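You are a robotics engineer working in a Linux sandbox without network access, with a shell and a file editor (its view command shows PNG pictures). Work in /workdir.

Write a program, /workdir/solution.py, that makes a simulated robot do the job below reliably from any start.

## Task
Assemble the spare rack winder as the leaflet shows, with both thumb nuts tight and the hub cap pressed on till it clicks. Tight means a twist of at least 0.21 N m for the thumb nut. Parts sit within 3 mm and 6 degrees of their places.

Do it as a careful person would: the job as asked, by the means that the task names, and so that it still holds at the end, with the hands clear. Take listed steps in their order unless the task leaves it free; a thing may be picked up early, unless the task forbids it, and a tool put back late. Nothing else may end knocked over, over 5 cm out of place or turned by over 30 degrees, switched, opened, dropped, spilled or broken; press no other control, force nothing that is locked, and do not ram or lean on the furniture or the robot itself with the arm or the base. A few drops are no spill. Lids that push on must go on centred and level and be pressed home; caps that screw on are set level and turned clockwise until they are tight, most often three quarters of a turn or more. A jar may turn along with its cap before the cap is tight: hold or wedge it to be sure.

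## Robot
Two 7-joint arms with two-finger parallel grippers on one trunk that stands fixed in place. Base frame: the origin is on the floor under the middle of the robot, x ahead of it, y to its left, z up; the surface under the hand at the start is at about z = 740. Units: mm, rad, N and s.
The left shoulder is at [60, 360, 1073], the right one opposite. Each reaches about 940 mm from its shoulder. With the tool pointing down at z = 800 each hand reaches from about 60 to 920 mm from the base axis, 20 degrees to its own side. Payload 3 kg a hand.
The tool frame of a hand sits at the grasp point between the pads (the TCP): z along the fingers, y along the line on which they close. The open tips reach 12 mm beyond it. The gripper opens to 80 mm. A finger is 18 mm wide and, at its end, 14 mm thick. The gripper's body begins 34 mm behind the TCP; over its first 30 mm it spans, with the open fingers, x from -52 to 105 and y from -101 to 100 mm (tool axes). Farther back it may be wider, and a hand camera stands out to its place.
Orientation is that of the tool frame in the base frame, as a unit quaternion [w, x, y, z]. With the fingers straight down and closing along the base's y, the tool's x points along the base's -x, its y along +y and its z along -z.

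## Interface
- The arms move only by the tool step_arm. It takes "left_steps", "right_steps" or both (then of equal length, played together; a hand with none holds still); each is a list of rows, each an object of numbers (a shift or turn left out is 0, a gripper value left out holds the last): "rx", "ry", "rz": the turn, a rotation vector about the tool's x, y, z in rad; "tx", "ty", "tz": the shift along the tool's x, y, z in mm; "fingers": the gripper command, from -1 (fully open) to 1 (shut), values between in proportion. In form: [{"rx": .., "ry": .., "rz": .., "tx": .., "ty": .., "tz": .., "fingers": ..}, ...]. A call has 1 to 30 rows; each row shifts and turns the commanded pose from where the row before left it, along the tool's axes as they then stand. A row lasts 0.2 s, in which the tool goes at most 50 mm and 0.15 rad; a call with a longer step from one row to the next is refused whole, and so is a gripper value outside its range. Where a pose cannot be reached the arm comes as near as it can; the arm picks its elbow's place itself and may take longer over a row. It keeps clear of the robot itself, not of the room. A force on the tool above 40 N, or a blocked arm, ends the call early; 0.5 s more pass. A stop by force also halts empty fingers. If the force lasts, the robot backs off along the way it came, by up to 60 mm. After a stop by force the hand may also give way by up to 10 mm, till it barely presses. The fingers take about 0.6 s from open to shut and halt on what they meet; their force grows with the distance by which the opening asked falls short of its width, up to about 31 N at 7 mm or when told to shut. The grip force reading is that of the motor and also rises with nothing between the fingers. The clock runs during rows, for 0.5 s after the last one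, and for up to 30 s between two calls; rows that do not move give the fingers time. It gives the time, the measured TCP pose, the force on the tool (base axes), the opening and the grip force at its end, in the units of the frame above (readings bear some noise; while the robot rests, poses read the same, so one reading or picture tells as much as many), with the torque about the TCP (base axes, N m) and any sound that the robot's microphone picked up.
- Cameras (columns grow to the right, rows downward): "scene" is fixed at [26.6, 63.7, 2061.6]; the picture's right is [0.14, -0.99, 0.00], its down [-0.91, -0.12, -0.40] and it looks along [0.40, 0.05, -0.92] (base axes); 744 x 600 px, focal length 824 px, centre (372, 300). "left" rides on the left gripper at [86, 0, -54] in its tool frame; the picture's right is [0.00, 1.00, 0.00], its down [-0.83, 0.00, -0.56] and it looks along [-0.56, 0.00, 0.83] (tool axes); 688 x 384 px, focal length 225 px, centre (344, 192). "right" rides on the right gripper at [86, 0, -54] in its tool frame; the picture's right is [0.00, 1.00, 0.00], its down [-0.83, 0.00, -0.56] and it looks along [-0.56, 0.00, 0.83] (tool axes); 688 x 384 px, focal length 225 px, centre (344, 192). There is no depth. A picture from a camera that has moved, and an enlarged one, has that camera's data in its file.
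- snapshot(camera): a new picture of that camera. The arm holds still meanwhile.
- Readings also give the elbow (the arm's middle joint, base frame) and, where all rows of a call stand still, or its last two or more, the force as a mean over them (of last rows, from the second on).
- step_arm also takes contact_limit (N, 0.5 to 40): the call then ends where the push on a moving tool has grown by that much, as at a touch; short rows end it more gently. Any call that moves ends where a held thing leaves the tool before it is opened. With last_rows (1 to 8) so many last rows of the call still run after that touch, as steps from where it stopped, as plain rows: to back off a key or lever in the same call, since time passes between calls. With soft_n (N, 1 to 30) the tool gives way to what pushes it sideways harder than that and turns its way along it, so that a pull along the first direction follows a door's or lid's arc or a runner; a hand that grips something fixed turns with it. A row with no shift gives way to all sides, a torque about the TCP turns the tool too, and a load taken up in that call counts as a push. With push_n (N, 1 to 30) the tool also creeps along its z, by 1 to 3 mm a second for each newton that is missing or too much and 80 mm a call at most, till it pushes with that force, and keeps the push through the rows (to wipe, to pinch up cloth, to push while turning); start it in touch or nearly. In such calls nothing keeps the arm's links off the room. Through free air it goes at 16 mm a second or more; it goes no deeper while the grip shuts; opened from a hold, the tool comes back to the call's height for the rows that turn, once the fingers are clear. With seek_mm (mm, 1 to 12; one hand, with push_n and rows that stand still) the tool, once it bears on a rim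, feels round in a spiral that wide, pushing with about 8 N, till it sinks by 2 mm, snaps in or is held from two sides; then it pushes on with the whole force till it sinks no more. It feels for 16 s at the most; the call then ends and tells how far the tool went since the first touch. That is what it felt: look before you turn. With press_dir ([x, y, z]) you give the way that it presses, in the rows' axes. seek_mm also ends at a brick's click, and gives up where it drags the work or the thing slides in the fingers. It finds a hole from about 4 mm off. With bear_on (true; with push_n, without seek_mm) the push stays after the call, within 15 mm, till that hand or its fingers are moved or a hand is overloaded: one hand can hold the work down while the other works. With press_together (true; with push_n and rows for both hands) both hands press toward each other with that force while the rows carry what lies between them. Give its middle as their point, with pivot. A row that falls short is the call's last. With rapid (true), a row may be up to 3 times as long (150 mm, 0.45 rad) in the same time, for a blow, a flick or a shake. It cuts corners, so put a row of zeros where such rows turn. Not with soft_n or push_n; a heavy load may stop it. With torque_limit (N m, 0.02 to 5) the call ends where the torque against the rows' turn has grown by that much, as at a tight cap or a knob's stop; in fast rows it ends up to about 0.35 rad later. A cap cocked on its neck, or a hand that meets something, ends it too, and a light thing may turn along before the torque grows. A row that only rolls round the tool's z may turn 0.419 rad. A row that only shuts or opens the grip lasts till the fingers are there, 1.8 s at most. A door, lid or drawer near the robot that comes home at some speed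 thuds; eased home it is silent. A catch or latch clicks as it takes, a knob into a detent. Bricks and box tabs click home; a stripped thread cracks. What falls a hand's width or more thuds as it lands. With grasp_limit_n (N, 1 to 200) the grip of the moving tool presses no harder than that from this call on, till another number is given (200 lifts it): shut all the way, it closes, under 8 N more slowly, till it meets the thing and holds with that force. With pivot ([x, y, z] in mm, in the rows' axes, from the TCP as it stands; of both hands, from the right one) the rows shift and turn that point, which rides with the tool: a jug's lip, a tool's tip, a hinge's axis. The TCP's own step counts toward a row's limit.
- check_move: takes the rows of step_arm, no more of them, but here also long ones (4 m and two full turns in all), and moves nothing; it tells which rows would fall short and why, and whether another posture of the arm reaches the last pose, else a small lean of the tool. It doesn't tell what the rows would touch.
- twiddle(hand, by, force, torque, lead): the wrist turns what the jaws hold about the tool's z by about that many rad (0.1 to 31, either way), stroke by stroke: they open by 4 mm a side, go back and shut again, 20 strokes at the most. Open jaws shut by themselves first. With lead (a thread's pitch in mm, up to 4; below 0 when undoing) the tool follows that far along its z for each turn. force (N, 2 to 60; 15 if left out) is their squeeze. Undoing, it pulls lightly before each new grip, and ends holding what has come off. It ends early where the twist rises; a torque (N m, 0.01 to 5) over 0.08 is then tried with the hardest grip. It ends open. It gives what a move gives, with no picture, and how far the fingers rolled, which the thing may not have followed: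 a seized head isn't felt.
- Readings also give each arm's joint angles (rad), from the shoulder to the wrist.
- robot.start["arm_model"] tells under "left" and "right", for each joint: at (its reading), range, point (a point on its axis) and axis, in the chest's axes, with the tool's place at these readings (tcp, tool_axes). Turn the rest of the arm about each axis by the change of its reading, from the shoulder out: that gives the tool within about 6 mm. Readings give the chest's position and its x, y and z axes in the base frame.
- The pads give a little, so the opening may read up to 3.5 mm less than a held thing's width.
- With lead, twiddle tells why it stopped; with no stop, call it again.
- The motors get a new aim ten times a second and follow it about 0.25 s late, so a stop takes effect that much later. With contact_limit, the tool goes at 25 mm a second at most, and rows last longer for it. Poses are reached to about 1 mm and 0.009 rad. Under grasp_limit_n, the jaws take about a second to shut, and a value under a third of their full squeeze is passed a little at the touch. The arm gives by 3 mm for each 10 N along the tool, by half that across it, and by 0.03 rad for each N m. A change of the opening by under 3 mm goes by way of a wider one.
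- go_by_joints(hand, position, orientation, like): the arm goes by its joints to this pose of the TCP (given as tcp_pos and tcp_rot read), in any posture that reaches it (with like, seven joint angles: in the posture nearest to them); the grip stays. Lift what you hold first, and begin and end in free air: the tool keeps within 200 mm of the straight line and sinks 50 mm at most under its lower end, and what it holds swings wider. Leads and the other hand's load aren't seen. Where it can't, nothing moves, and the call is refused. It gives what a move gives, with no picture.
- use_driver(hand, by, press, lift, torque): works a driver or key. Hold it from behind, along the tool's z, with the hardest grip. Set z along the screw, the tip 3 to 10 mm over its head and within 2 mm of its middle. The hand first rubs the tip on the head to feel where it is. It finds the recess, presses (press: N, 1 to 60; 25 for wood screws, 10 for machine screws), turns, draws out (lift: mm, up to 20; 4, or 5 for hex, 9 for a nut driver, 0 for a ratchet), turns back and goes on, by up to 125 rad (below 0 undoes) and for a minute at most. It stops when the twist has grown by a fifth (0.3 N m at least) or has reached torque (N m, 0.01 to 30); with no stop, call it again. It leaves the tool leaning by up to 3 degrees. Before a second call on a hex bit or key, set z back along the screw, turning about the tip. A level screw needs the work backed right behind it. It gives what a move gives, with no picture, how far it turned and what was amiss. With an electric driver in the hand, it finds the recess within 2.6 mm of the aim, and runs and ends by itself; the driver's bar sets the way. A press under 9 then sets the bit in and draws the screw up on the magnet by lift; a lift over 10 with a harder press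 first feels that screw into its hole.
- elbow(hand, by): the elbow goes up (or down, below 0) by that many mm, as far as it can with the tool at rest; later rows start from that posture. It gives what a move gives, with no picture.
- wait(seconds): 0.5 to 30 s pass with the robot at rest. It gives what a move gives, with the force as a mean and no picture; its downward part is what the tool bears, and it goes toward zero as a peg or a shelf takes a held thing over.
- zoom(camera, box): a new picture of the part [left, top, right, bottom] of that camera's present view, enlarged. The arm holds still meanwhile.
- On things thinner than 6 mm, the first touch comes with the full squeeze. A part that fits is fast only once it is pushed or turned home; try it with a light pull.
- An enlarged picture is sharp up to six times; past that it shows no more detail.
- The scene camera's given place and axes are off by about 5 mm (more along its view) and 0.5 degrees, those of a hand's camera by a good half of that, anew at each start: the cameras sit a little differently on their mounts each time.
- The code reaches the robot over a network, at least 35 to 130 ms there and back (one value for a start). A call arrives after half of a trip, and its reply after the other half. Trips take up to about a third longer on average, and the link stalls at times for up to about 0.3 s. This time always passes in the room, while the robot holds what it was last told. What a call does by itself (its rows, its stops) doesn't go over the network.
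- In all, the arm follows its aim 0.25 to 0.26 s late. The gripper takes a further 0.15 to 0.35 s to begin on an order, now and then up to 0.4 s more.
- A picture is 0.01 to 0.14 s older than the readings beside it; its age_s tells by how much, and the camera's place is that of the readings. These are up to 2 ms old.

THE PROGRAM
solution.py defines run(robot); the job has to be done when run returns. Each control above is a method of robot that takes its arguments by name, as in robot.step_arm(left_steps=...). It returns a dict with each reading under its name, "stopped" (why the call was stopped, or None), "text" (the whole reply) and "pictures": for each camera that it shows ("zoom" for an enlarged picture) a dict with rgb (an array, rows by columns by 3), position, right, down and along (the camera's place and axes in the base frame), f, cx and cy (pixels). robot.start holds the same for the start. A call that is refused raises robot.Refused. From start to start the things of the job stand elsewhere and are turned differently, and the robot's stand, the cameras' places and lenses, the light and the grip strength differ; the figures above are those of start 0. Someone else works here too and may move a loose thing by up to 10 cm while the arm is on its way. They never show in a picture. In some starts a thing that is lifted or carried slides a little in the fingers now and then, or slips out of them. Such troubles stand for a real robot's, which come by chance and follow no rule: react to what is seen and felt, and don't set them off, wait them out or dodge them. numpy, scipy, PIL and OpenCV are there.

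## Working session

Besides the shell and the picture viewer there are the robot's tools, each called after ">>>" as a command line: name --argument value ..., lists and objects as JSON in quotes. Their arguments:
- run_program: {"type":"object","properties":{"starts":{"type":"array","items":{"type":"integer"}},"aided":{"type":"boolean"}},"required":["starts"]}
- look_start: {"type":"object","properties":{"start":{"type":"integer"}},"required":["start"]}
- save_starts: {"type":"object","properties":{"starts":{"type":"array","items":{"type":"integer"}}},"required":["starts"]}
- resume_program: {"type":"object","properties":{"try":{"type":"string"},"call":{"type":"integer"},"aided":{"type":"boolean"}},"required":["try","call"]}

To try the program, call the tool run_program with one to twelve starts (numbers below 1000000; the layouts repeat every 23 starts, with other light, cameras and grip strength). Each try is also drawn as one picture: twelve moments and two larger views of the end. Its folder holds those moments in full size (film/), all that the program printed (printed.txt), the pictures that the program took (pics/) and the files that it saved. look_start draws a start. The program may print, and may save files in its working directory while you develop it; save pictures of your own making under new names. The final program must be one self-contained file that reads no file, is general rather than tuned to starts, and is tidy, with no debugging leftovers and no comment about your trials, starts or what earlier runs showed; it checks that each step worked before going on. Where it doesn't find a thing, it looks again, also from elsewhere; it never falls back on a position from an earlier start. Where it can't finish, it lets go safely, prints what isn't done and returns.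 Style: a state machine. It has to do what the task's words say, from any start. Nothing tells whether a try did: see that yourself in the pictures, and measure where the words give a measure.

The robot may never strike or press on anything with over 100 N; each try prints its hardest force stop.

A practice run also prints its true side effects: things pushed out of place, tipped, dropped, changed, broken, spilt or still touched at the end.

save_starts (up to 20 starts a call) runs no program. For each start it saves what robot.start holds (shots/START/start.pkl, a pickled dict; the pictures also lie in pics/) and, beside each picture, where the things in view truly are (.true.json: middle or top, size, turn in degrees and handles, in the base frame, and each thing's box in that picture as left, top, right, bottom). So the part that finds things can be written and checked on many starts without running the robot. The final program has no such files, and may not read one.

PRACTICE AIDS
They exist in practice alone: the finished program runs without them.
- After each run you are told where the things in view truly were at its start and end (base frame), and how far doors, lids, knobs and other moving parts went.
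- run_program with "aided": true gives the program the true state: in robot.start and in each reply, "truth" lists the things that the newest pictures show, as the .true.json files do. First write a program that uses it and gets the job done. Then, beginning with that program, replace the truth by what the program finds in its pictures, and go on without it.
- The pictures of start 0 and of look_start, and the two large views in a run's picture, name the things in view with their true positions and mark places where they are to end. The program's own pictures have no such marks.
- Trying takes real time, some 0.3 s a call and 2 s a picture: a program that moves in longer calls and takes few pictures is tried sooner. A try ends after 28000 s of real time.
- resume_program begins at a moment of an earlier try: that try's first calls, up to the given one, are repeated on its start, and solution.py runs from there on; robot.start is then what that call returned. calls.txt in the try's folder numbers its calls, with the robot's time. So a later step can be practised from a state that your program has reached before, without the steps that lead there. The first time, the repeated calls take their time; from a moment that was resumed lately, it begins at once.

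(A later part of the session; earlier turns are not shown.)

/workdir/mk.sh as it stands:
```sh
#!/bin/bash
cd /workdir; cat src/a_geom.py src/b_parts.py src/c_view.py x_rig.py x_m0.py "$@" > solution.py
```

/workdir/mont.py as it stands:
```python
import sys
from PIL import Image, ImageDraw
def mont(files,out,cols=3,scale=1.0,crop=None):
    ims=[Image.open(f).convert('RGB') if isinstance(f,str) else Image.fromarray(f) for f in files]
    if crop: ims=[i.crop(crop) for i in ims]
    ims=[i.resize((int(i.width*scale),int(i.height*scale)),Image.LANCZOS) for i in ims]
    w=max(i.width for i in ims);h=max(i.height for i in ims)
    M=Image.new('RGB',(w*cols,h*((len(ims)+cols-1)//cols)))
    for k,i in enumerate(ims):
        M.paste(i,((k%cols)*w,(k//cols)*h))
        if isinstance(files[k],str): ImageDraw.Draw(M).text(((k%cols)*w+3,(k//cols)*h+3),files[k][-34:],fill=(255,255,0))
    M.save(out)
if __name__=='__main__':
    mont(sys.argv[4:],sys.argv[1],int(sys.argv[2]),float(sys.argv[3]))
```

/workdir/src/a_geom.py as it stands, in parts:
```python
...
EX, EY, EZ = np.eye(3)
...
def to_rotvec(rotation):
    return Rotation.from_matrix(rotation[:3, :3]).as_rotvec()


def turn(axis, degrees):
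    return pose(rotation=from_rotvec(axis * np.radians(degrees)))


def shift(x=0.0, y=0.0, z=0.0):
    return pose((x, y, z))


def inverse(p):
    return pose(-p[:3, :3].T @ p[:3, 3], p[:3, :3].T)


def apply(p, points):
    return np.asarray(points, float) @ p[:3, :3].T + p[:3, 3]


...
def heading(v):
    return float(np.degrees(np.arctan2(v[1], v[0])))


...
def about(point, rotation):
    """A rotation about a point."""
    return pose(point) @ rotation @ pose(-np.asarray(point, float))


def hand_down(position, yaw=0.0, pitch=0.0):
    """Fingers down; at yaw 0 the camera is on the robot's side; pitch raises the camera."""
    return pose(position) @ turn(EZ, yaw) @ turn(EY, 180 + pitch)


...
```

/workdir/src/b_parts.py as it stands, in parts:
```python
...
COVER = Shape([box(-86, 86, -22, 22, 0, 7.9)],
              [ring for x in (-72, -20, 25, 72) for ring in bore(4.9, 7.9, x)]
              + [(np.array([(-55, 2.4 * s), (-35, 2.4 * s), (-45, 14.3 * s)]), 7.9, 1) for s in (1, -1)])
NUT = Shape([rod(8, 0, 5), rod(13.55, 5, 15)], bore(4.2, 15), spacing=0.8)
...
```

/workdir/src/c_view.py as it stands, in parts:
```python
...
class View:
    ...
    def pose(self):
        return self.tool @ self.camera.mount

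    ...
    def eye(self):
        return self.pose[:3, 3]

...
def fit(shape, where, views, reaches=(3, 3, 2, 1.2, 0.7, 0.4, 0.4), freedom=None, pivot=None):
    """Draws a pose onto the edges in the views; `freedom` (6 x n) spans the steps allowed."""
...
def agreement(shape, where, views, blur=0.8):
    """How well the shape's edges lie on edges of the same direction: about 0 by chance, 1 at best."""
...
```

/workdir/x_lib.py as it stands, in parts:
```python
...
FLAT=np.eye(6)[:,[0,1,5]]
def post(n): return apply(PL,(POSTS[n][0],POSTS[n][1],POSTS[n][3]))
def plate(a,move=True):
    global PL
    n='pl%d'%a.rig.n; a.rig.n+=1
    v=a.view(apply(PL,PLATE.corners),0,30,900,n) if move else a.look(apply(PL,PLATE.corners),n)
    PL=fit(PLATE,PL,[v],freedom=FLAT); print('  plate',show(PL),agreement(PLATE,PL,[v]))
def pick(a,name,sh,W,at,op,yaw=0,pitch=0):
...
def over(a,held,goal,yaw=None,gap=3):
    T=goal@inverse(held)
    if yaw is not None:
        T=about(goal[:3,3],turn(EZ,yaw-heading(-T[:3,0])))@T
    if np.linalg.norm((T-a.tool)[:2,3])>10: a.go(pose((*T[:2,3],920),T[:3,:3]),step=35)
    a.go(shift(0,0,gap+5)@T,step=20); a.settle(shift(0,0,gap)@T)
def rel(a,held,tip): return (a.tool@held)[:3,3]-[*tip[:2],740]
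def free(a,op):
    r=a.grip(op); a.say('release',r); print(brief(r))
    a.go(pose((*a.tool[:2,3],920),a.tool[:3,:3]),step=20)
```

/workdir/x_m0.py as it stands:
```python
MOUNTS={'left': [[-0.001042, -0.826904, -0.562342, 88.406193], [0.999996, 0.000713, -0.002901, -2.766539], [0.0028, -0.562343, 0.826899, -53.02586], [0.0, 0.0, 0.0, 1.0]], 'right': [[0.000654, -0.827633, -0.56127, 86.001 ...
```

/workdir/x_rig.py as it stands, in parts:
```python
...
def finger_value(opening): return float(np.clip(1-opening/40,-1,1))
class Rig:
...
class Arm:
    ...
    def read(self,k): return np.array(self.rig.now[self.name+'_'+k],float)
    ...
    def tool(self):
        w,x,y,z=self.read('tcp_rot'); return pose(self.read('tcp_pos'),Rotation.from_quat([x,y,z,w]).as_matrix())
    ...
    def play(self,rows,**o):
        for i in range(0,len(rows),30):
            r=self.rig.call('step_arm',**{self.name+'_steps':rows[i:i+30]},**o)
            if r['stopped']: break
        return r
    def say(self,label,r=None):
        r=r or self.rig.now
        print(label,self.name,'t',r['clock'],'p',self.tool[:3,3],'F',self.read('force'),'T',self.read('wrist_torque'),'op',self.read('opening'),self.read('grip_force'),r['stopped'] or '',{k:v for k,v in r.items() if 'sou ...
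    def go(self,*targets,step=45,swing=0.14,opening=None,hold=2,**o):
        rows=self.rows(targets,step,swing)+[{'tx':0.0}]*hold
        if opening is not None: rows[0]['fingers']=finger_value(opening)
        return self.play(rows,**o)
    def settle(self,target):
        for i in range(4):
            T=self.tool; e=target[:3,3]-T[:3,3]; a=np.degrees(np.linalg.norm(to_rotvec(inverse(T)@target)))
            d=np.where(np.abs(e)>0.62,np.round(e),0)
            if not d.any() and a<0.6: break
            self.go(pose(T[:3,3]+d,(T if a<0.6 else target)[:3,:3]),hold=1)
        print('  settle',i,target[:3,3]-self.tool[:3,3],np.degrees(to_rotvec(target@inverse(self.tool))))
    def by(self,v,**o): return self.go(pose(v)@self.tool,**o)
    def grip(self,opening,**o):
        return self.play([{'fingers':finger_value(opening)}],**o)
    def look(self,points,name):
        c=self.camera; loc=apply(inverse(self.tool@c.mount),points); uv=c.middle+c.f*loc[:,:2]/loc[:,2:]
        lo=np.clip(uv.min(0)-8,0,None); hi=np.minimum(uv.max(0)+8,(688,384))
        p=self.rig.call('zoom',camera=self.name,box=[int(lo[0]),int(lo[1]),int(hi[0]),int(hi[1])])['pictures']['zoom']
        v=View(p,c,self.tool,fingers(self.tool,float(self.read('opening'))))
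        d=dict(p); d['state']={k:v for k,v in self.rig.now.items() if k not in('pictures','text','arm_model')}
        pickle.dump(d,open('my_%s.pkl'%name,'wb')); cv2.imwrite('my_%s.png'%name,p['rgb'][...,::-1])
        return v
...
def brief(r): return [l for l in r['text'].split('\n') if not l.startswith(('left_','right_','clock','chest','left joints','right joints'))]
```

```bash
cd /workdir; sed 's/the force on the tool changed.*/LIMIT/' runs/012_start0/printed.txt | cut -c1-240; tail -2 runs/012_start0/calls.txt
```

```text
  plate [617.57  70.2  740.  ] tilt [0. 0.] yaw -90.0 0.5063441510525041
===== nut1
found [ 439.78 -169.53  740.28] tilt [-0.31 -0.95] yaw -1.0 0.5937291494428785
  settle 2 [-0.2  -0.18 -0.42] [0.23 0.11 0.  ]
down right t 412.9 p [ 439.1 -168.9  755.2] F [ 0.3 -0.4 -0.2] T [-0.01 -0.02 -0.01] op 47.8 0.1  {}
grip right t 414.6 p [ 439.  -168.9  755.1] F [ 0.3 -1.   0.3] T [0.01 0.02 0.02] op 25.3 30.7  {}
lift right t 417.4 p [ 439.  -170.8  919.1] F [-0.2  0.  -0.5] T [-0.01  0.01  0.02] op 25.3 31.4  {}
in hand [ 0.08  0.36 -0.01] tilt [-0.21  1.39] yaw -0.2 0.47994643228147843
  settle 3 [-0.25 -0.44  0.43] [-0.13 -0.08 -0.34]
[ 0.35  0.68  0.25  1.75 -0.22  0.74  0.7 ] [1.92, -4.712]
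[-0.11  0.87  0.8   1.71 -0.76  0.9  -2.19]
  settle 2 [0.18 0.1  0.5 ] [0.12 0.   0.23]
start [-1.04  0.13 78.18]
insert right t 431.6 p [617.7  -1.8 826. ] F [-0.5 -0.3  1.3] T [-0.02 -0.02 -0.03] op 25.3 31.2 stopped in row 7 (right hand): LIMIT
   bottom at [-0.71  0.23 71.08]
press right t 432.8 p [617.7  -1.8 826. ] F [-1.3 -1.1  4.1] T [-0.03 -0.01 -0.02] op 25.3 31.0  {}
turn right t 436.3 p [617.4  -1.5 825.1] F [-1.3 -0.3  4.7] T [0.15 0.09 0.03] op 25.3 31.1  {}
   bottom at [-0.66 -0.23 70.17] [ 1.    0.74 -0.48  1.74  0.48  0.78  2.08] []
  seen [71.34 -0.46 70.23] tilt [-0.24  0.67] yaw -89.5 0.4571829980934289
turn right t 443.9 p [617.2  -3.2 823.2] F [-1.4 -1.   0.4] T [0.07 0.02 0.  ] op 25.4 31.3  {}
   bottom at [-0.87 -2.01 68.27] [ 1.03  0.76 -0.51  1.74  0.51  0.79  2.06] []
turn right t 451.0 p [617.3  -3.1 821.9] F [-1.9 -3.1  0.4] T [0. 0. 0.] op 25.2 30.9  {}
   bottom at [-0.74 -1.85 66.97] [ 1.05  0.77 -0.54  1.74  0.54  0.79  2.04] []
turn right t 458.6 p [617.8  -1.8 821.3] F [ 1.1 -0.2 -0.5] T [ 0.09 -0.13 -0.03] op 25.5 31.2  {}
   bottom at [-0.18 -0.54 66.37] [ 1.04  0.77 -0.53  1.73  0.54  0.78  2.05] []
  seen [71.1  -1.26 68.19] tilt [ 0.67 -0.09] yaw -87.2 0.46054899535092275
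turn right t 466.2 p [618.3  -1.4 820. ] F [ 1.8  2.8 -0.4] T [ 0.04 -0.03  0.01] op 27.0 31.2  {}
   bottom at [ 0.3  -0.16 65.07] [ 1.03  0.77 -0.52  1.73  0.53  0.78  2.05] []
turn right t 473.8 p [617.2  -2.  818.1] F [0.7 0.2 1. ] T [-0.01 -0.01  0.04] op 0.1 24.5  {}
   bottom at [-0.86 -0.73 63.17] [ 1.05  0.78 -0.54  1.73  0.55  0.79  2.04] []
turn right t 481.3 p [618.5  -3.  817.2] F [ 0.9 -0.5 -0.5] T [ 0.06  0.01 -0.03] op 0.1 24.3  {}
   bottom at [ 0.45 -1.75 62.27] [ 1.04  0.78 -0.52  1.73  0.54  0.78  2.05] []
turn right t 488.5 p [618.7  -2.4 815.4] F [ 0.4 -0.3 -0.4] T [0.06 0.01 0.04] op 0.0 23.7  {}
   bottom at [ 0.65 -1.19 60.47] [ 1.05  0.79 -0.55  1.72  0.56  0.79  2.04] []
turn right t 495.9 p [617.6  -1.9 814.6] F [-0.3 -1.3  0.3] T [0.03 0.04 0.  ] op 0.0 24.5  {}
   bottom at [-0.54 -0.68 59.68] [ 1.04  0.79 -0.53  1.72  0.55  0.79  2.04] []
turn right t 503.1 p [617.1  -1.8 813.7] F [0.4 0.1 0.8] T [0.   0.02 0.02] op 0.0 25.0  {}
   bottom at [-0.92 -0.53 58.77] [ 1.04  0.79 -0.53  1.73  0.56  0.78  2.04] []
turn right t 510.3 p [617.1  -2.2 812.1] F [ 1.2  0.1 -0.4] T [-0.03  0.03  0.  ] op 0.0 23.6  {}
   bottom at [-0.97 -0.93 57.17] [ 1.05  0.79 -0.54  1.73  0.56  0.78  2.04] []
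turn right t 517.9 p [618.1  -1.6 811.2] F [ 0.8 -0.2  0.3] T [0.   0.   0.04] op 0.1 23.9  {}
   bottom at [ 0.01 -0.35 56.27] [ 1.04  0.8  -0.53  1.72  0.56  0.78  2.04] []
   fine [-0.01 -0.04  0.  ] [0.6 0.3 0.2] -179.42612342964202 []
   fine [0.02 0.01 0.  ] [ 0.5 -0.1  0.6] 178.1673693497849 []
   fine [ 0.    0.   -0.01] [-0.4 -0.2  0.4] 175.87302616053177 []
   fine [0.02 0.01 0.  ] [ 0.   0.3 -0.4] 173.46294503846116 []
   fine [-0.03  0.01 -0.01] [ 0.6  0.4 -0.1] 171.05382165811952 []
   fine [0.   0.   0.01] [-1.  -1.2 -0.3] 168.8645715105407 []
   fine [ 0.02 -0.01  0.01] [-1.1  0.4  0.3] 166.44703562453486 []
   fine [ 0.01 -0.01 -0.03] [1.2 0.6 0. ] 164.48573411925867 []
   fine [-0.07 -0.01  0.03] [-0.8  0.6 -0.6] 162.05531233805203 []
   fine [0.02 0.02 0.  ] [-0.1  0.3  0.7] 159.83182554268433 []
  seen [71.66 -0.65 56.63] tilt [0.78 0.55] yaw -111.8 0.11759769627073209
release right t 536.5 p [617.6  -1.8 811.5] F [-0.3 -0.4 -0.3] T [-0.01  0.    0.  ] op 50.0 0.0  {}
[]
  plate [617.29  69.76 740.  ] tilt [0. 0.] yaw -89.9 0.021144148871142666
[[ -0.2   -0.01  -0.98 632.49]
 [ -0.98  -0.01   0.2  -81.05]
 [ -0.01   1.    -0.01 759.2 ]
 [  0.     0.     0.     1.  ]] 0.6723877760626484
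u [-0.98  0.2  -0.01] 168.51492230514293
  settle 3 [-0.47 -0.09  0.21] [-0.01 -0.29 -0.12]
[ 0.63  0.53 -0.23  2.2  -2.02  0.32 -0.53]
down right t 563.1 p [ 565.4 -149.   764.3] F [0.6 0.8 0.7] T [ 0.01  0.04 -0.01] op 43.9 0.5 stopped in row 4 (right hand): LIMIT
grip right t 564.8 p [ 565.4 -149.   764.2] F [ 0.  -0.2 -0.7] T [-0.02 -0.01  0.01] op 16.8 31.2  {}
in hand [-0.57 -0.26  0.16] tilt [0.15 0.53] yaw 0.0 0.7920988334558031
[ 0.02  0.64  0.87  2.2   0.52 -0.46 -0.91] [617.48  44.38 884.68] tilt [ 0.08 -0.04] yaw 140.3
in hand [ 0.04 -0.56 -0.39] tilt [-0.02  1.4 ] yaw -0.1 0.7541609216295755
in hand [ 0.02 -0.   -0.06] tilt [-0.03  0.48] yaw -0.4 0.730591788067992
  settle 3 [0.01 0.51 0.46] [-0.19 -0.05  0.06]
start [ -0.1   -0.4  106.33] [617.22  44.36 846.33] tilt [ 0.05 -0.19] yaw 139.9
insert right t 582.4 p [551.5  91.5 890.8] F [-0.3  0.  -0.5] T [-0.02  0.01 -0.01] op 16.8 31.0  {}
    [25.49 -0.95 97.63] tilt [0.13 0.19] yaw -130.2
insert right t 584.0 p [552.   91.3 880.8] F [0.2 0.  0. ] T [ 0.01 -0.01 -0.04] op 16.8 31.8  {}
    [25.74 -0.3  87.86] tilt [0.1 0. ] yaw -130.2
insert right t 585.6 p [551.1  91.1 870.4] F [0.3 0.7 0.2] T [ 0.   -0.02  0.  ] op 16.8 31.0  {}
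    [26.   -1.27 77.42] tilt [0.08 0.05] yaw -130.2
insert right t 587.2 p [551.6  91.  860.1] F [-1.2 -1.3 -0.5] T [-0.02  0.02  0.01] op 16.8 31.1  {}
    [26.1  -0.77 67.12] tilt [0.08 0.05] yaw -130.2
insert right t 588.6 p [550.6  90.9 853.3] F [ 0.1  0.2 -1.2] T [ 0.    0.02 -0.01] op 16.8 31.2  {}
    [26.09 -1.85 60.13] tilt [0.13 0.19] yaw -130.2
in hand [ 0.21  0.08 -0.09] tilt [-0.1 -0. ] yaw -0.2 0.5795600241719533
  plate [616.98  69.79 740.  ] tilt [0. 0.] yaw -90.0 -0.00027074639189832807
===== cap
found [707.01 -62.57 749.7 ] tilt [ 0.5  -1.57] yaw 0.9 0.8485471446442177
  settle 1 [-0.26  0.12  0.19] [0.34 0.11 0.  ]
down right t 610.0 p [707.5 -63.5 764.6] F [ 0.2  0.4 -0.1] T [ 0.02 -0.02 -0.02] op 41.8 0.0  {}
grip right t 611.7 p [707.4 -63.6 764.4] F [-0.5 -0.6  0.2] T [ 0.   -0.01  0.  ] op 19.4 31.2  {}
lift right t 614.5 p [707.7 -62.5 920.1] F [ 0.2 -0.1  0. ] T [-0.01 -0.01 -0.01] op 19.4 31.1  {}
in hand [-0.69 -1.25  1.06] tilt [-0.73  2.35] yaw -0.0 0.5416564258533451
  settle 2 [0.25 0.33 0.47] [0.2  0.04 0.11]
in hand [-0.01 -0.49 -0.22] tilt [-0.2   2.98] yaw 0.1 0.6023854010308874
  settle 1 [-0.04 -0.18 -0.1 ] [0.09 0.05 0.1 ]
start [  0.05   0.16 107.1 ]
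    [  0.02   0.36 105.  ] [-0.1 -0.4  0.4] []
    [ -0.08   0.36 103.1 ] [-0.2  0.3  0.7] []
    [  0.32   0.26 101.  ] [ 0.1 -0.1 -0.3] []
    [-0.08  0.16 99.  ] [0.1 0.2 0.3] []
    [ 0.02  0.36 97.7 ] [ 0.6  0.6 -0.4] []
    [-1.08  1.16 95.9 ] [-0.3 -0.5 -0.7] []
    [-1.18  1.36 93.8 ] [ 0.1 -0.6  0. ] []
    [-0.98  1.26 91.5 ] [-0.1  0.3  0.9] []
    [-0.35  1.56 90.  ] [-0.4 -0.5 -0.3] []
    [-0.38  0.66 87.9 ] [-0.1 -0.6 -0.3] []
    [-0.18  0.66 85.7 ] [-0.5  0.1  0.3] []
    [-0.08  0.66 83.5 ] [0.2 0.  0.7] []
    [-0.28  0.66 81.5 ] [-0.7  0.1 -0.2] []
    [-0.28  0.76 80.1 ] [-0.2 -0.4  0.1] []
{'stopped': None, 'clock': 639.6, 'chest position': [0.1, 0.1, 1073.0], 'chest axes': [[1.0, 0.0, 0.0], [0.0, 1.0, 0.0], [0.0, 0.0, 1.0]], 'pictures': {}}
in hand [ 0.89  0.08 -0.47] tilt [-0.41 -0.37] yaw 0.1 0.6636151408016947
release right t 641.1 p [618.   45.5 834.2] F [ 0.1 -0.1  0.3] T [0.04 0.01 0.01] op 39.9 0.0  {}
[]
  plate [616.56  69.7  740.  ] tilt [0. 0.] yaw -90.1 -0.0027360357097972435
428 644.3 s step_arm
429 644.4 s zoom
```

```bash
cd /workdir/runs/012_start0 && ls *.png | tr '\n' ' '; python3 ../../mont.py ../../v/a.png 4 0.62 my_nut1_c.png my_nut1_t0.png my_nut1_t3.png my_nut1_end.png my_crank_c.png my_crank_e.png my_cap_d.png my_pl2.png
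```

```text
film.png my_cap_a.png my_cap_b.png my_cap_c.png my_cap_d.png my_cap_e.png my_crank_a.png my_crank_b.png my_crank_c.png my_crank_d.png my_crank_e.png my_crank_f.png my_nut1_a.png my_nut1_b.png my_nut1_c.png my_nut1_end.png my_nut1_t0.png my_nut1_t3.png my_pl0.png my_pl1.png my_pl2.png my_pl3.png 
```

View /workdir/v/a.png

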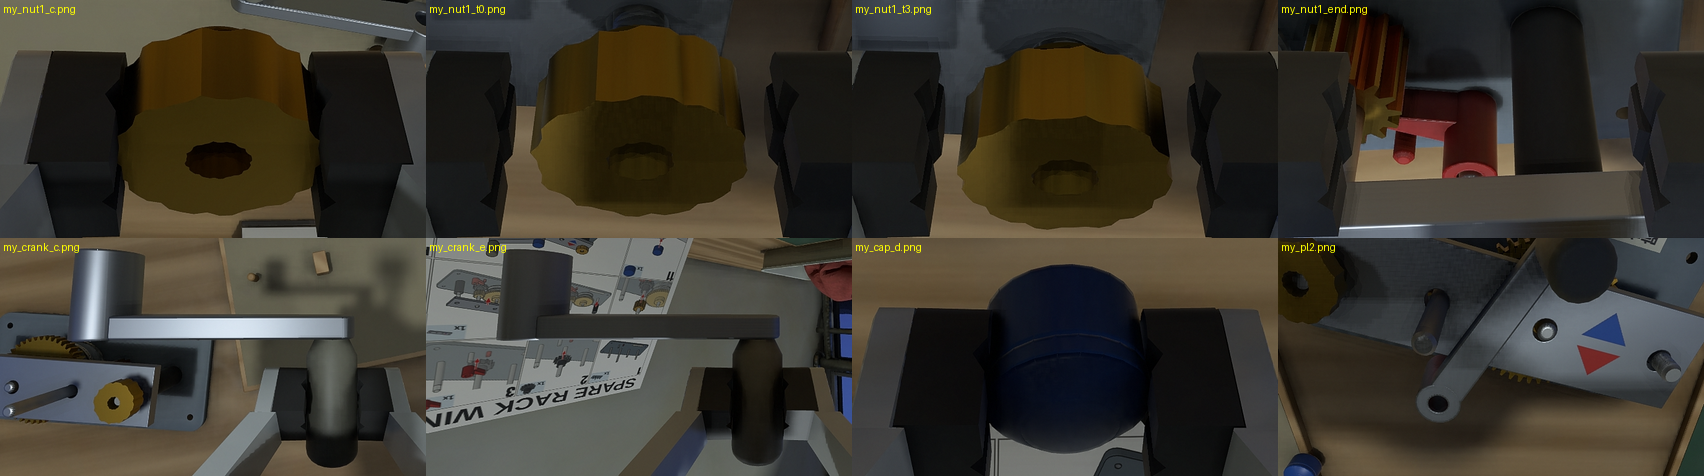

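```bash
cd /workdir && cat > x6.py <<'E'
def track(a,name,z):
    global PL
    W=PL@shift(0,0,55.3); N=PL@shift(72,0,z)
    v=a.look(apply(PL,np.array([(x,y,zz) for x in(20,100) for y in(-40,40) for zz in(55,80)])),name)
    v.blockers.append((NUT,N)); W=fit(COVER,W,[v],(4,4,3,2,1,.6,.4),freedom=FLAT); ag=agreement(COVER,W,[v]); v.blockers.pop()
    old=post('right stud'); PL=W@shift(0,0,-55.3); N=PL@shift(72,0,z)
    N=fit(NUT,N,[v],(2,2,1,.6),freedom=np.eye(6)[:,[2]]); N1=fit(NUT,N,[v],(2,1,.6,.4),freedom=np.eye(6)[:,:2])
    print('    stud moved',post('right stud')-old,'yaw %.1f'%heading(PL[:3,0]),'%.2f'%ag,'nut',(inverse(PL)@N1)[:3,3],'%.2f'%agreement(NUT,N1,[v]))
    return N[2,3]-740
def run(robot):
    rig=Rig(robot); L=Arm(rig,'left',MOUNTS['left']); a=R=Arm(rig,'right',MOUNTS['right'])
    # friction of the plate
    plate(a); T=hand_down((618-50-14,70-90,740+15),0); a.go(shift(0,0,150)@T,opening=0); a.go(T,step=20)
    for k in range(8):
        a.by((1.5,0,0),hold=4); print('push',a.tool[:3,3],a.read('mean force'))
    a.by((-5,0,0)); a.by((0,0,150))
    global PL
    PL=PL@about(np.array([-40,0,0]),turn(EZ,2)); plate(a); plate(a,False)
    held=pick(a,'nut1',NUT,shift(440,-170,740),(0,0,15.5),48)
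    tip=post('right stud'); over(a,held,pose(tip),120)
    a.settle(pose((*tip[:2],a.tool[2,3]),a.tool[:3,:3])); print('start',rel(a,held,tip),a.read('joint angles'))
    r=a.by((0,0,-13),step=2,contact_limit=8,hold=1); a.say('insert',r); print('   bottom at',rel(a,held,tip))
    a.play([{'tz':1.0},{'tx':0.0},{'tx':0.0}]); a.say('press')
    z=71
    for k in range(18):
        w,n=[(0.2,15),(0.3,10),(0.415,7)][k%3]
        r=a.play([{'fingers':1.0}]+[{'rz':w,'tz':w*0.2}]*n,torque_limit=0.12); print(k,w,'t',r['clock'],rel(a,held,post('right stud')),a.read('force'),a.read('wrist_torque'),a.read('opening'),a.read('joint angles'),brief(r))
        if r['stopped']: break
        r=a.play([{'fingers':finger_value(44)}]+[{'rz':-w*n/8}]*8)
        z=track(a,'t%d'%k,z-w*n*0.2); tip=post('right stud')
        a.settle(pose((*tip[:2],740+z+15.5),a.tool[:3,:3]))
    for k in range(10):
        r=a.play([{'rz':0.04}]+[{'tx':0.0}]*2); print('   fine',a.read('wrist_torque'),a.read('force'),heading(-a.tool[:3,0]),brief(r))
        if abs(a.read('wrist_torque')[2])>0.4: break
    r=a.grip(44); track(a,'end',z)
    free(a,50); plate(a)
E
./mk.sh x_lib.py x6.py
```

```text
(no output)
```

>>> resume_program --try "010_start0" --call 286

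```text
start 0: the program ran to its end; ended at 499 s after 69 calls; force stops 1, the hardest at 40 N; side effects: none; picture: runs/013_start0/film.png
truly, at the start (base frame, mm): wire drum middle [583.0, 420.0, 756.0], turned -90.0 degrees; wire drum middle [462.0, 91.0, 747.0], turned -70.0 degrees; large gear middle [438.0, 378.0, 749.0], turned 172.0 degrees; ratchet wheel middle [485.0, 225.0, 753.0], turned -115.0 degrees; small gear middle [667.0, 339.0, 759.0], turned 50.0 degrees; pawl middle [710.0, 68.0, 750.0], turned -88.0 degrees; spacer sleeve middle [500.0, -20.0, 764.0], turned 40.0 degrees; spacer sleeve middle [489.0, -82.0, 764.0], turned -28.0 degrees; cover plate middle [713.0, -190.0, 761.0], turned -90.0 degrees; crank handle middle [590.0, -113.0, 758.0], turned -101.0 degrees; thumb nut middle [773.0, 84.0, 747.0], turned 169.0 degrees; thumb nut middle [440.0, -170.0, 747.0], turned -66.0 degrees; hub cap middle [707.0, -63.0, 757.0], turned 68.0 degrees; beige parts board middle [643.0, -190.0, 755.0], turned -90.0 degrees; green parts board middle [643.0, 330.0, 744.0], turned -90.0 degrees; winder wall plate middle [618.0, 70.0, 792.0], turned -90.0 degrees
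truly, at the end (base frame, mm): wire drum middle [612.0, 66.0, 769.0], turned -63.0 degrees; wire drum middle [612.0, 66.0, 755.0], turned -43.0 degrees; large gear middle [612.0, 66.0, 785.0], turned -160.0 degrees; ratchet wheel middle [423.0, 210.0, 753.0], turned -108.0 degrees; small gear middle [610.0, 21.0, 758.0], turned 48.0 degrees; pawl middle [583.0, 7.0, 758.0], turned -114.0 degrees; spacer sleeve middle [607.0, -26.0, 772.0], turned 125.0 degrees; spacer sleeve middle [615.0, 118.0, 772.0], turned 63.0 degrees; cover plate middle [611.0, 47.0, 799.0], turned -94.0 degrees; crank handle middle [592.0, -121.0, 758.0], turned -101.0 degrees; thumb nut middle [773.0, 84.0, 747.0], turned 169.0 degrees; thumb nut middle [607.0, -26.0, 817.0], turned -29.0 degrees; hub cap middle [707.0, -69.0, 757.0], turned 69.0 degrees; winder wall plate middle [611.0, 46.0, 792.0], turned -93.0 degrees; winder leaflet middle [910.0, 62.0, 873.0], turned -88.0 degrees; green parts board middle [643.0, 330.0, 744.0], turned -90.0 degrees
 0.01] op 25.7 31.6  {}
lift right t 440.0 p [ 437.5 -170.9  920.9] F [-0.5  0.5 -0.5] T [ 0.   -0.03 -0.03] op 25.7 31.4  {}
in hand [-0.16 -1.13 -0.  ] tilt [-0.09  1.85] yaw -1.0 0.4753895481749497
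  settle 2 [-0.32  0.37 -0.54] [-0.1   0.02 -0.1 ]
  settle 3 [ 1.17  0.22 -0.6 ] [0. 0. 0.]
start [-1.28  0.26 80.64] [ 0.25  0.69  0.36  1.74 -0.35  0.78 -1.31]
insert right t 454.3 p [618.8  -2.3 827.4] F [-0.2  0.   0.5] T [ 0.06 -0.1   0.03] op 25.7 30.8 stopped in row 7 (right hand): the force on the tool changed by as much as was asked; the commanded pose now lies on the row's line, as far along as the tool got {}
   bottom at [-0.68  0.19 70.84]
press right t 455.5 p [618.8  -2.3 827.4] F [2.3 1.  1.4] T [ 0.07 -0.03 -0.01] op 25.7 30.9  {}
0 0.2 t 459.3 [-1.35 -0.52 70.46] [0.2 3.4 0.4] [0.11 0.03 0.01] 25.7 [ 0.75  0.69 -0.2   1.74  0.17  0.74  1.38] ['stops so far: 1, the hardest at 40 N']
    stud moved [-1.7   1.03  0.  ] yaw -89.0 0.45 nut [72.74 -1.45 70.59] 0.74
  settle 2 [-0.33 -0.35  0.59] [-0.16 -0.04  0.16]
1 0.3 t 467.7 [ 0.48 -1.27 68.36] [-0.9 -2.9 -0.7] [0.01 0.   0.03] 25.2 [ 0.76  0.69 -0.2   1.74  0.18  0.74  1.37] ['stops so far: 1, the hardest at 40 N']
    stud moved [-0.39 -1.16  0.  ] yaw -88.8 0.10 nut [71.42  0.51 70.36] 0.11
  settle 3 [ 0.88 -0.81  0.16] [-0.1   0.06 -0.  ]
2 0.415 t 477.6 [-0.01 -3.36 68.26] [-0.6 -7.3  0.4] [ 0.   -0.06  0.  ] 25.2 [ 0.72  0.68 -0.16  1.75  0.14  0.73  1.28] ['stops so far: 1, the hardest at 40 N']
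    stud moved [-0.3  -0.55  0.  ] yaw -89.7 0.01 nut [72.53  0.5  69.22] 0.09
  settle 3 [-0.62  0.74 -0.08] [0.06 0.11 0.61]
3 0.2 t 487.8 [ 2.51 -1.18 67.65] [ 2.2  2.5 -1.7] [ 0.01  0.01 -0.01] 0.0 [ 0.41  0.68  0.17  1.75 -0.18  0.72 -0.26] ['stops so far: 1, the hardest at 40 N', 'stopped in row 8 (right hand): the torque grew by the amount asked; the commanded pose is now the measured one']
   fine [ 0.01 -0.02  0.07] [ 2.6  3.9 -0.8] 51.59133086213663 ['stops so far: 1, the hardest at 40 N']
   fine [ 0.04 -0.21  0.25] [ 1.8  3.6 -2.1] 49.797313119099364 ['stops so far: 1, the hardest at 40 N']
   fine [ 0.33 -0.26  0.5 ] [-1.6  1.9 -1.8] 48.1586553109168 ['stops so far: 1, the hardest at 40 N']
    stud moved [-3.2  -0.61  0.  ] yaw -91.1 0.17 nut [71.68  0.41 69.9 ] 0.05
release right t 494.2 p [618.6  -5.9 824.6] F [-0.1  0.7 -0.1] T [-0.03 -0.01  0.  ] op 50.1 0.0  {}
['stops so far: 1, the hardest at 40 N']
  plate [614.69  68.25 740.  ] tilt [0. 0.] yaw -90.5 0.07288333027582516
```

```bash
cd /workdir; sed 's/the force on the tool changed.*/LIMIT/' runs/013_start0/printed.txt | grep -v settle | cut -c1-240; tail -2 runs/013_start0/calls.txt
```

```text
  plate [617.57  70.2  740.  ] tilt [0. 0.] yaw -90.0 0.5063441510525041
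push [554.8 -17.4 765.4] [0.16 0.29 0.03]
push [556.8 -17.8 765.6] [-0.11  0.02 -0.14]
push [558.  -17.6 765.5] [ 0.15  0.2  -0.15]
push [559.8 -17.4 765.6] [ 0.04 -0.27  0.11]
push [561.4 -16.9 765.8] [ 0.11 -0.16  0.26]
push [562.2 -16.9 765.8] [-0.44 -0.27  0.27]
push [562.3 -16.9 765.6] [-2.69 -0.72  0.42]
push [564.1 -16.8 765.8] [-3.87  0.26  0.81]
  plate [618.78  70.02 740.  ] tilt [0. 0.] yaw -89.4 0.5017075823679451
  plate [618.73  70.01 740.  ] tilt [0. 0.] yaw -89.4 0.5108780853147352
===== nut1
found [ 439.75 -169.62  740.48] tilt [-0.41 -1.08] yaw 0.2 0.6084638766454208
down right t 435.5 p [ 439.  -170.4  757. ] F [0.7 0.3 0.1] T [-0.01 -0.01  0.  ] op 48.7 0.0  {}
grip right t 437.2 p [ 439.  -170.4  756.9] F [-0.2  0.9  0. ] T [-0.01 -0.01  0.01] op 25.7 31.6  {}
lift right t 440.0 p [ 437.5 -170.9  920.9] F [-0.5  0.5 -0.5] T [ 0.   -0.03 -0.03] op 25.7 31.4  {}
in hand [-0.16 -1.13 -0.  ] tilt [-0.09  1.85] yaw -1.0 0.4753895481749497
start [-1.28  0.26 80.64] [ 0.25  0.69  0.36  1.74 -0.35  0.78 -1.31]
insert right t 454.3 p [618.8  -2.3 827.4] F [-0.2  0.   0.5] T [ 0.06 -0.1   0.03] op 25.7 30.8 stopped in row 7 (right hand): LIMIT
   bottom at [-0.68  0.19 70.84]
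press right t 455.5 p [618.8  -2.3 827.4] F [2.3 1.  1.4] T [ 0.07 -0.03 -0.01] op 25.7 30.9  {}
0 0.2 t 459.3 [-1.35 -0.52 70.46] [0.2 3.4 0.4] [0.11 0.03 0.01] 25.7 [ 0.75  0.69 -0.2   1.74  0.17  0.74  1.38] ['stops so far: 1, the hardest at 40 N']
    stud moved [-1.7   1.03  0.  ] yaw -89.0 0.45 nut [72.74 -1.45 70.59] 0.74
1 0.3 t 467.7 [ 0.48 -1.27 68.36] [-0.9 -2.9 -0.7] [0.01 0.   0.03] 25.2 [ 0.76  0.69 -0.2   1.74  0.18  0.74  1.37] ['stops so far: 1, the hardest at 40 N']
    stud moved [-0.39 -1.16  0.  ] yaw -88.8 0.10 nut [71.42  0.51 70.36] 0.11
2 0.415 t 477.6 [-0.01 -3.36 68.26] [-0.6 -7.3  0.4] [ 0.   -0.06  0.  ] 25.2 [ 0.72  0.68 -0.16  1.75  0.14  0.73  1.28] ['stops so far: 1, the hardest at 40 N']
    stud moved [-0.3  -0.55  0.  ] yaw -89.7 0.01 nut [72.53  0.5  69.22] 0.09
3 0.2 t 487.8 [ 2.51 -1.18 67.65] [ 2.2  2.5 -1.7] [ 0.01  0.01 -0.01] 0.0 [ 0.41  0.68  0.17  1.75 -0.18  0.72 -0.26] ['stops so far: 1, the hardest at 40 N', 'stopped in row 8 (right hand): the torque grew by the amount asked; the command
   fine [ 0.01 -0.02  0.07] [ 2.6  3.9 -0.8] 51.59133086213663 ['stops so far: 1, the hardest at 40 N']
   fine [ 0.04 -0.21  0.25] [ 1.8  3.6 -2.1] 49.797313119099364 ['stops so far: 1, the hardest at 40 N']
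   fine [ 0.33 -0.26  0.5 ] [-1.6  1.9 -1.8] 48.1586553109168 ['stops so far: 1, the hardest at 40 N']
    stud moved [-3.2  -0.61  0.  ] yaw -91.1 0.17 nut [71.68  0.41 69.9 ] 0.05
release right t 494.2 p [618.6  -5.9 824.6] F [-0.1  0.7 -0.1] T [-0.03 -0.01  0.  ] op 50.1 0.0  {}
['stops so far: 1, the hardest at 40 N']
  plate [614.69  68.25 740.  ] tilt [0. 0.] yaw -90.5 0.07288333027582516
354 498.4 s step_arm
355 498.5 s zoom
```

```bash
cd /workdir && python3 - <<'E'
s=open('x6.py').read()
s=s[:s.index('def run(robot)')]
s+='''
def probe(robot):
    rig=Rig(robot); a=L=Arm(rig,'left',MOUNTS['left']); R=Arm(rig,'right',MOUNTS['right'])
    R.go(hand_down((450,-450,1000))); tip=post('shaft'); a.grip(20)
    for yaw,pts in ((0,[(20,0),(26,0),(33,0),(45,0),(70,0),(84,0),(95,0),(108,0),(95,20),(95,-20),(-20,0),(-26,0),(-33,0),(-45,0),(-58,0),(-42,20),(-42,-20),(-42,-45),(-42,45)]),(-90,[(0,70),(0,95),(0,106),(17,70),(23,70),(29,70),(-23,70),(0,33),(0,39),(0,45)])):
        for x,y in pts:
            T=hand_down((0,0,tip[2]),yaw); T=pose(tip-apply(T,(x,y,0)))@T
            if np.linalg.norm(to_rotvec(inverse(a.tool)@T))>0.2: a.go(shift(0,0,50)@a.tool,shift(0,0,50)@T)
            top=-22 if not(x==0 and y<50) else 0
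            a.go(pose((*a.tool[:2,3],T[2,3]+top),T[:3,:3]),shift(0,0,top)@T,hold=1)
            r=a.by((0,0,-64-top),step=5,contact_limit=3,hold=0)
            print(yaw,(x,y),apply(inverse(a.tool),tip),bool(r['stopped']))
    a.by((0,0,100)); plate(a)
def screw(a,stud,W,name):
    held=pick(a,name,NUT,W,(0,0,17.5),48)
    tip=post(stud); over(a,held,pose(tip),90+62)
    print('start',rel(a,held,tip),a.read('joint angles'))
    r=a.by((0,0,-13),step=2,contact_limit=8,hold=1); a.say('insert',r); print('   bottom at',rel(a,held,tip))
    a.play([{'tz':1.0},{'tx':0.0},{'tx':0.0}]); a.say('press')
    z=71; w,n=0.36,6
    for k in range(24):
        r=a.play([{'fingers':1.0}]+[{'rz':w,'tz':w*0.2}]*n,torque_limit=0.12); print(k,w,'t',r['clock'],rel(a,held,post(stud)),a.read('force'),a.read('wrist_torque'),a.read('opening'),heading(-a.tool[:3,0]),r['stopped'])
        if r['stopped']: break
        r=a.play([{'fingers':finger_value(40)}]+[{'rz':-w}]*n); z-=w*n*0.2
        if k%2==0:
            z=track(a,'t%d'%k,z); tip=post(stud)
            e=np.array([*tip[:2],740+z+17.5])-a.tool[:3,3]
            if np.abs(e).max()>1: a.by(np.round(e),hold=1)
    for k in range(10):
        r=a.play([{'rz':0.04}]+[{'tx':0.0}]*2); print('   fine',a.read('wrist_torque'),a.read('force'),heading(-a.tool[:3,0]),brief(r))
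        if abs(a.read('wrist_torque')[2])>0.4: break
    r=a.grip(36); track(a,'end',z)
    free(a,36); plate(a)
def run(robot):
    if robot.start['clock']<10: return probe(robot)
    rig=Rig(robot); L=Arm(rig,'left',MOUNTS['left']); a=R=Arm(rig,'right',MOUNTS['right'])
    plate(a); screw(a,'right stud',shift(440,-170,740),'nut1')
'''
open('x7.py','w').write(s)
E
./mk.sh x_lib.py x7.py
```

```text
(no output)
```

>>> resume_program --try "010_start0" --call 286

```text
start 0: the program ran to its end; ended at 547 s after 89 calls; force stops 0; side effects: none; picture: runs/014_start0/film.png
truly, at the start (base frame, mm): wire drum middle [583.0, 420.0, 756.0], turned -90.0 degrees; wire drum middle [462.0, 91.0, 747.0], turned -70.0 degrees; large gear middle [438.0, 378.0, 749.0], turned 172.0 degrees; ratchet wheel middle [485.0, 225.0, 753.0], turned -115.0 degrees; small gear middle [667.0, 339.0, 759.0], turned 50.0 degrees; pawl middle [710.0, 68.0, 750.0], turned -88.0 degrees; spacer sleeve middle [500.0, -20.0, 764.0], turned 40.0 degrees; spacer sleeve middle [489.0, -82.0, 764.0], turned -28.0 degrees; cover plate middle [713.0, -190.0, 761.0], turned -90.0 degrees; crank handle middle [590.0, -113.0, 758.0], turned -101.0 degrees; thumb nut middle [773.0, 84.0, 747.0], turned 169.0 degrees; thumb nut middle [440.0, -170.0, 747.0], turned -66.0 degrees; hub cap middle [707.0, -63.0, 757.0], turned 68.0 degrees; beige parts board middle [643.0, -190.0, 755.0], turned -90.0 degrees; green parts board middle [643.0, 330.0, 744.0], turned -90.0 degrees; winder wall plate middle [618.0, 70.0, 792.0], turned -90.0 degrees
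truly, at the end (base frame, mm): wire drum middle [618.0, 91.0, 769.0], turned -60.0 degrees; wire drum middle [619.0, 91.0, 755.0], turned -40.0 degrees; large gear middle [618.0, 91.0, 785.0], turned -157.0 degrees; ratchet wheel middle [423.0, 210.0, 753.0], turned -108.0 degrees; small gear middle [619.0, 46.0, 758.0], turned 51.0 degrees; pawl middle [592.0, 31.0, 758.0], turned -110.0 degrees; spacer sleeve middle [619.0, -1.0, 772.0], turned 128.0 degrees; spacer sleeve middle [619.0, 143.0, 772.0], turned 68.0 degrees; cover plate middle [619.0, 71.0, 799.0], turned -90.0 degrees; crank handle middle [590.0, -113.0, 758.0], turned -101.0 degrees; thumb nut middle [773.0, 84.0, 747.0], turned 169.0 degrees; thumb nut middle [619.0, -1.0, 811.0], turned 18.0 degrees; hub cap middle [707.0, -63.0, 757.0], turned 68.0 degrees; winder wall plate middle [619.0, 71.0, 792.0], turned -90.0 degrees; winder leaflet middle [910.0, 62.0, 873.0], turned -88.0 degrees; green parts board middle [643.0, 330.0, 744.0], turned -90.0 degrees
71.6 [ 0.05 -0.3  68.03] [3.3 0.2 0.1] [ 0.13  0.16 -0.04] 25.5 27.877600464481052 None
8 0.36 t 476.6 [-0.15 -0.7  67.53] [-0.7 -0.3  2.2] [-0.01  0.   -0.03] 25.5 28.489047444340457 None
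    stud moved [-0.04 -0.11  0.  ] yaw -89.8 0.77 nut [72.32 -0.14 66.96] 0.74
9 0.36 t 482.8 [ 0.95  0.03 67.43] [-1.2 -1.   0.6] [0.1  0.09 0.01] 25.8 28.12855776384444 None
10 0.36 t 487.6 [-0.27 -0.61 66.33] [-1.6  0.3  0. ] [ 0.06 -0.01  0.05] 26.6 28.378210688545757 None
    stud moved [-0.24  0.45  0.  ] yaw -89.6 0.77 nut [72.33 -0.19 66.23] 0.72
11 0.36 t 493.9 [-0.04 -1.23 67.63] [-0.4 -1.2 -0.5] [0.2  0.09 0.  ] 27.4 28.35027939241593 None
12 0.36 t 498.7 [ 0.1  -1.35 66.73] [-2.8 -3.9  1.5] [ 0.    0.16 -0.01] 25.4 27.877222435082142 None
    stud moved [ 0.24 -0.37  0.  ] yaw -89.4 0.78 nut [72.49 -0.25 65.44] 0.73
13 0.36 t 505.4 [ 0.57 -0.54 64.43] [-1.   0.9  0.5] [ 0.05  0.   -0.04] 25.5 28.378546526600577 None
14 0.36 t 510.1 [ 0.05 -0.75 63.23] [-3.3 -1.7  1.8] [0.06 0.08 0.01] 26.7 28.017373548163945 None
    stud moved [-0.05 -0.46  0.  ] yaw -89.6 0.76 nut [72.45 -0.29 64.53] 0.71
15 0.36 t 516.4 [ 0.9   0.11 65.13] [ 0.6 -1.1  0. ] [ 0.25  0.12 -0.03] 27.3 28.239687953684342 None
16 0.36 t 521.3 [ 1.09  0.34 64.73] [-0.2 -0.7  0.8] [-0.04 -0.06 -0.03] 27.0 28.239675825233736 None
    stud moved [0.21 0.64 0.  ] yaw -89.5 0.78 nut [72.54 -0.36 63.65] 0.72
17 0.36 t 526.0 [-0.29 -0.16 64.42] [-0.4  1.3 -0.2] [-0.08 -0.11  0.09] 25.7 102.17747200993115 stopped in row 5 (right hand): the torque grew by the amount asked; the commanded pose is now the measured one
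   fine [0.11 0.02 0.09] [-0.5 -1.2 -0.5] 100.22556959048738 []
   fine [ 0.03 -0.01  0.12] [-0.2 -0.8  1.8] 97.86452865157258 []
   fine [-0.07 -0.09  0.24] [-2.8 -1.9  1.9] 95.51343617207 []
   fine [ 0.01 -0.09  0.22] [ 0.3  0.4 -0.8] 93.32310234600774 []
   fine [-0.07  0.1   0.28] [ 1.5  0.4 -0.3] 91.13458955706065 []
   fine [-0.09  0.08  0.38] [-1.3 -1.1  0.7] 88.86541044293936 []
   fine [-0.08  0.09  0.32] [-3.6 -1.3  1.6] 86.92163874372855 []
   fine [-0.07  0.12  0.4 ] [-3.7 -0.4  0.8] 84.4859839839539 []
   fine [-0.02 -0.09  0.38] [-3.2  0.4 -0.3] 81.97114530939518 []
   fine [0.   0.09 0.4 ] [-1.  -0.1 -3.2] 80.02181510327955 []
    stud moved [-0.14 -0.57  0.  ] yaw -89.9 0.67 nut [71.97 -0.32 62.98] 0.75
release right t 541.8 p [619.   -0.9 821.9] F [-0.4 -0.9  0.6] T [ 0.04  0.03 -0.02] op 36.0 0.0  {}
[]
  plate [618.93  71.19 740.  ] tilt [0. 0.] yaw -89.8 0.4895580044451035
```

>>> run_program --starts '[0]'

```text
start 0: the program ran to its end; ended at 117 s after 64 calls; force stops 1, the hardest at 40 N; side effects: none; picture: runs/015_start0/film.png
truly, at the start (base frame, mm): wire drum middle [583.0, 420.0, 756.0], turned -90.0 degrees; wire drum middle [462.0, 91.0, 747.0], turned -70.0 degrees; large gear middle [438.0, 378.0, 749.0], turned 172.0 degrees; ratchet wheel middle [485.0, 225.0, 753.0], turned -115.0 degrees; small gear middle [667.0, 339.0, 759.0], turned 50.0 degrees; pawl middle [710.0, 68.0, 750.0], turned -88.0 degrees; spacer sleeve middle [500.0, -20.0, 764.0], turned 40.0 degrees; spacer sleeve middle [489.0, -82.0, 764.0], turned -28.0 degrees; cover plate middle [713.0, -190.0, 761.0], turned -90.0 degrees; crank handle middle [590.0, -113.0, 758.0], turned -101.0 degrees; thumb nut middle [773.0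, 84.0, 747.0], turned 169.0 degrees; thumb nut middle [440.0, -170.0, 747.0], turned -66.0 degrees; hub cap middle [707.0, -63.0, 757.0], turned 68.0 degrees; beige parts board middle [643.0, -190.0, 755.0], turned -90.0 degrees; green parts board middle [643.0, 330.0, 744.0], turned -90.0 degrees; winder wall plate middle [618.0, 70.0, 792.0], turned -90.0 degrees
truly, at the end (base frame, mm): wire drum middle [583.0, 420.0, 756.0], turned -90.0 degrees; wire drum middle [462.0, 91.0, 747.0], turned -70.0 degrees; large gear middle [438.0, 378.0, 749.0], turned 172.0 degrees; ratchet wheel middle [485.0, 225.0, 753.0], turned -115.0 degrees; small gear middle [667.0, 339.0, 759.0], turned 50.0 degrees; pawl middle [710.0, 68.0, 750.0], turned -88.0 degrees; spacer sleeve middle [500.0, -20.0, 764.0], turned 40.0 degrees; spacer sleeve middle [489.0, -82.0, 764.0], turned -28.0 degrees; cover plate middle [715.0, -200.0, 761.0], turned -89.0 degrees; crank handle middle [591.0, -124.0, 758.0], turned -101.0 degrees; thumb nut middle [773.0, 84.0, 747.0], turned 169.0 degrees; thumb nut middle [440.0, -170.0, 747.0], turned -66.0 degrees; hub cap middle [707.0, -73.0, 757.0], turned 69.0 degrees; winder wall plate middle [632.0, 33.0, 792.0], turned -89.0 degrees; winder leaflet middle [910.0, 62.0, 873.0], turned -88.0 degrees; green parts board middle [643.0, 330.0, 744.0], turned -90.0 degrees
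0 (20, 0) [ 21.14  -1.96 -21.49] True
0 (26, 0) [ 27.08   1.32 -20.24] True
0 (33, 0) [ 31.41   0.57 -34.44] True
0 (45, 0) [ 44.52   0.34 -63.99] False
0 (70, 0) [ 70.51  -0.17 -64.84] False
0 (84, 0) [ 83.68  -1.12 -65.23] False
0 (95, 0) [ 94.75   0.8  -63.34] False
0 (108, 0) [107.95  -1.09 -64.75] False
0 (95, 20) [ 96.28  20.34 -64.03] False
0 (95, -20) [ 94.75 -19.37 -64.25] False
0 (-20, 0) [-20.99   0.06 -64.16] False
0 (-26, 0) [-24.83  -1.08 -64.05] False
0 (-33, 0) [-32.46   0.11 -64.4 ] False
0 (-45, 0) [-46.46   0.65 -64.4 ] False
0 (-58, 0) [-58.26   0.15 -65.2 ] False
0 (-42, 20) [-40.93  19.52 -45.76] True
0 (-42, -20) [-43.28 -18.89 -63.92] False
0 (-42, -45) [-41.75 -46.13 -65.39] False
0 (-42, 45) [-41.12  45.62 -45.33] True
-90 (0, 70) [ -0.61  69.17 -64.  ] False
-90 (0, 95) [  1.19  95.16 -65.7 ] False
-90 (0, 106) [ -0.27 106.77 -64.05] False
-90 (17, 70) [ 14.25  68.74 -44.74] True
-90 (23, 70) [ 25.23  71.53 -33.86] True
-90 (29, 70) [ 29.42  69.73 -34.26] True
-90 (-23, 70) [-22.74  70.43 -65.43] False
-90 (0, 33) [ -0.3   31.77 -62.74] False
-90 (0, 39) [ -0.49  39.47 -64.95] False
-90 (0, 45) [  1.06  44.66 -63.5 ] False
  plate [618.18  69.8  740.  ] tilt [0. 0.] yaw -90.1 0.004549191508004041
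```

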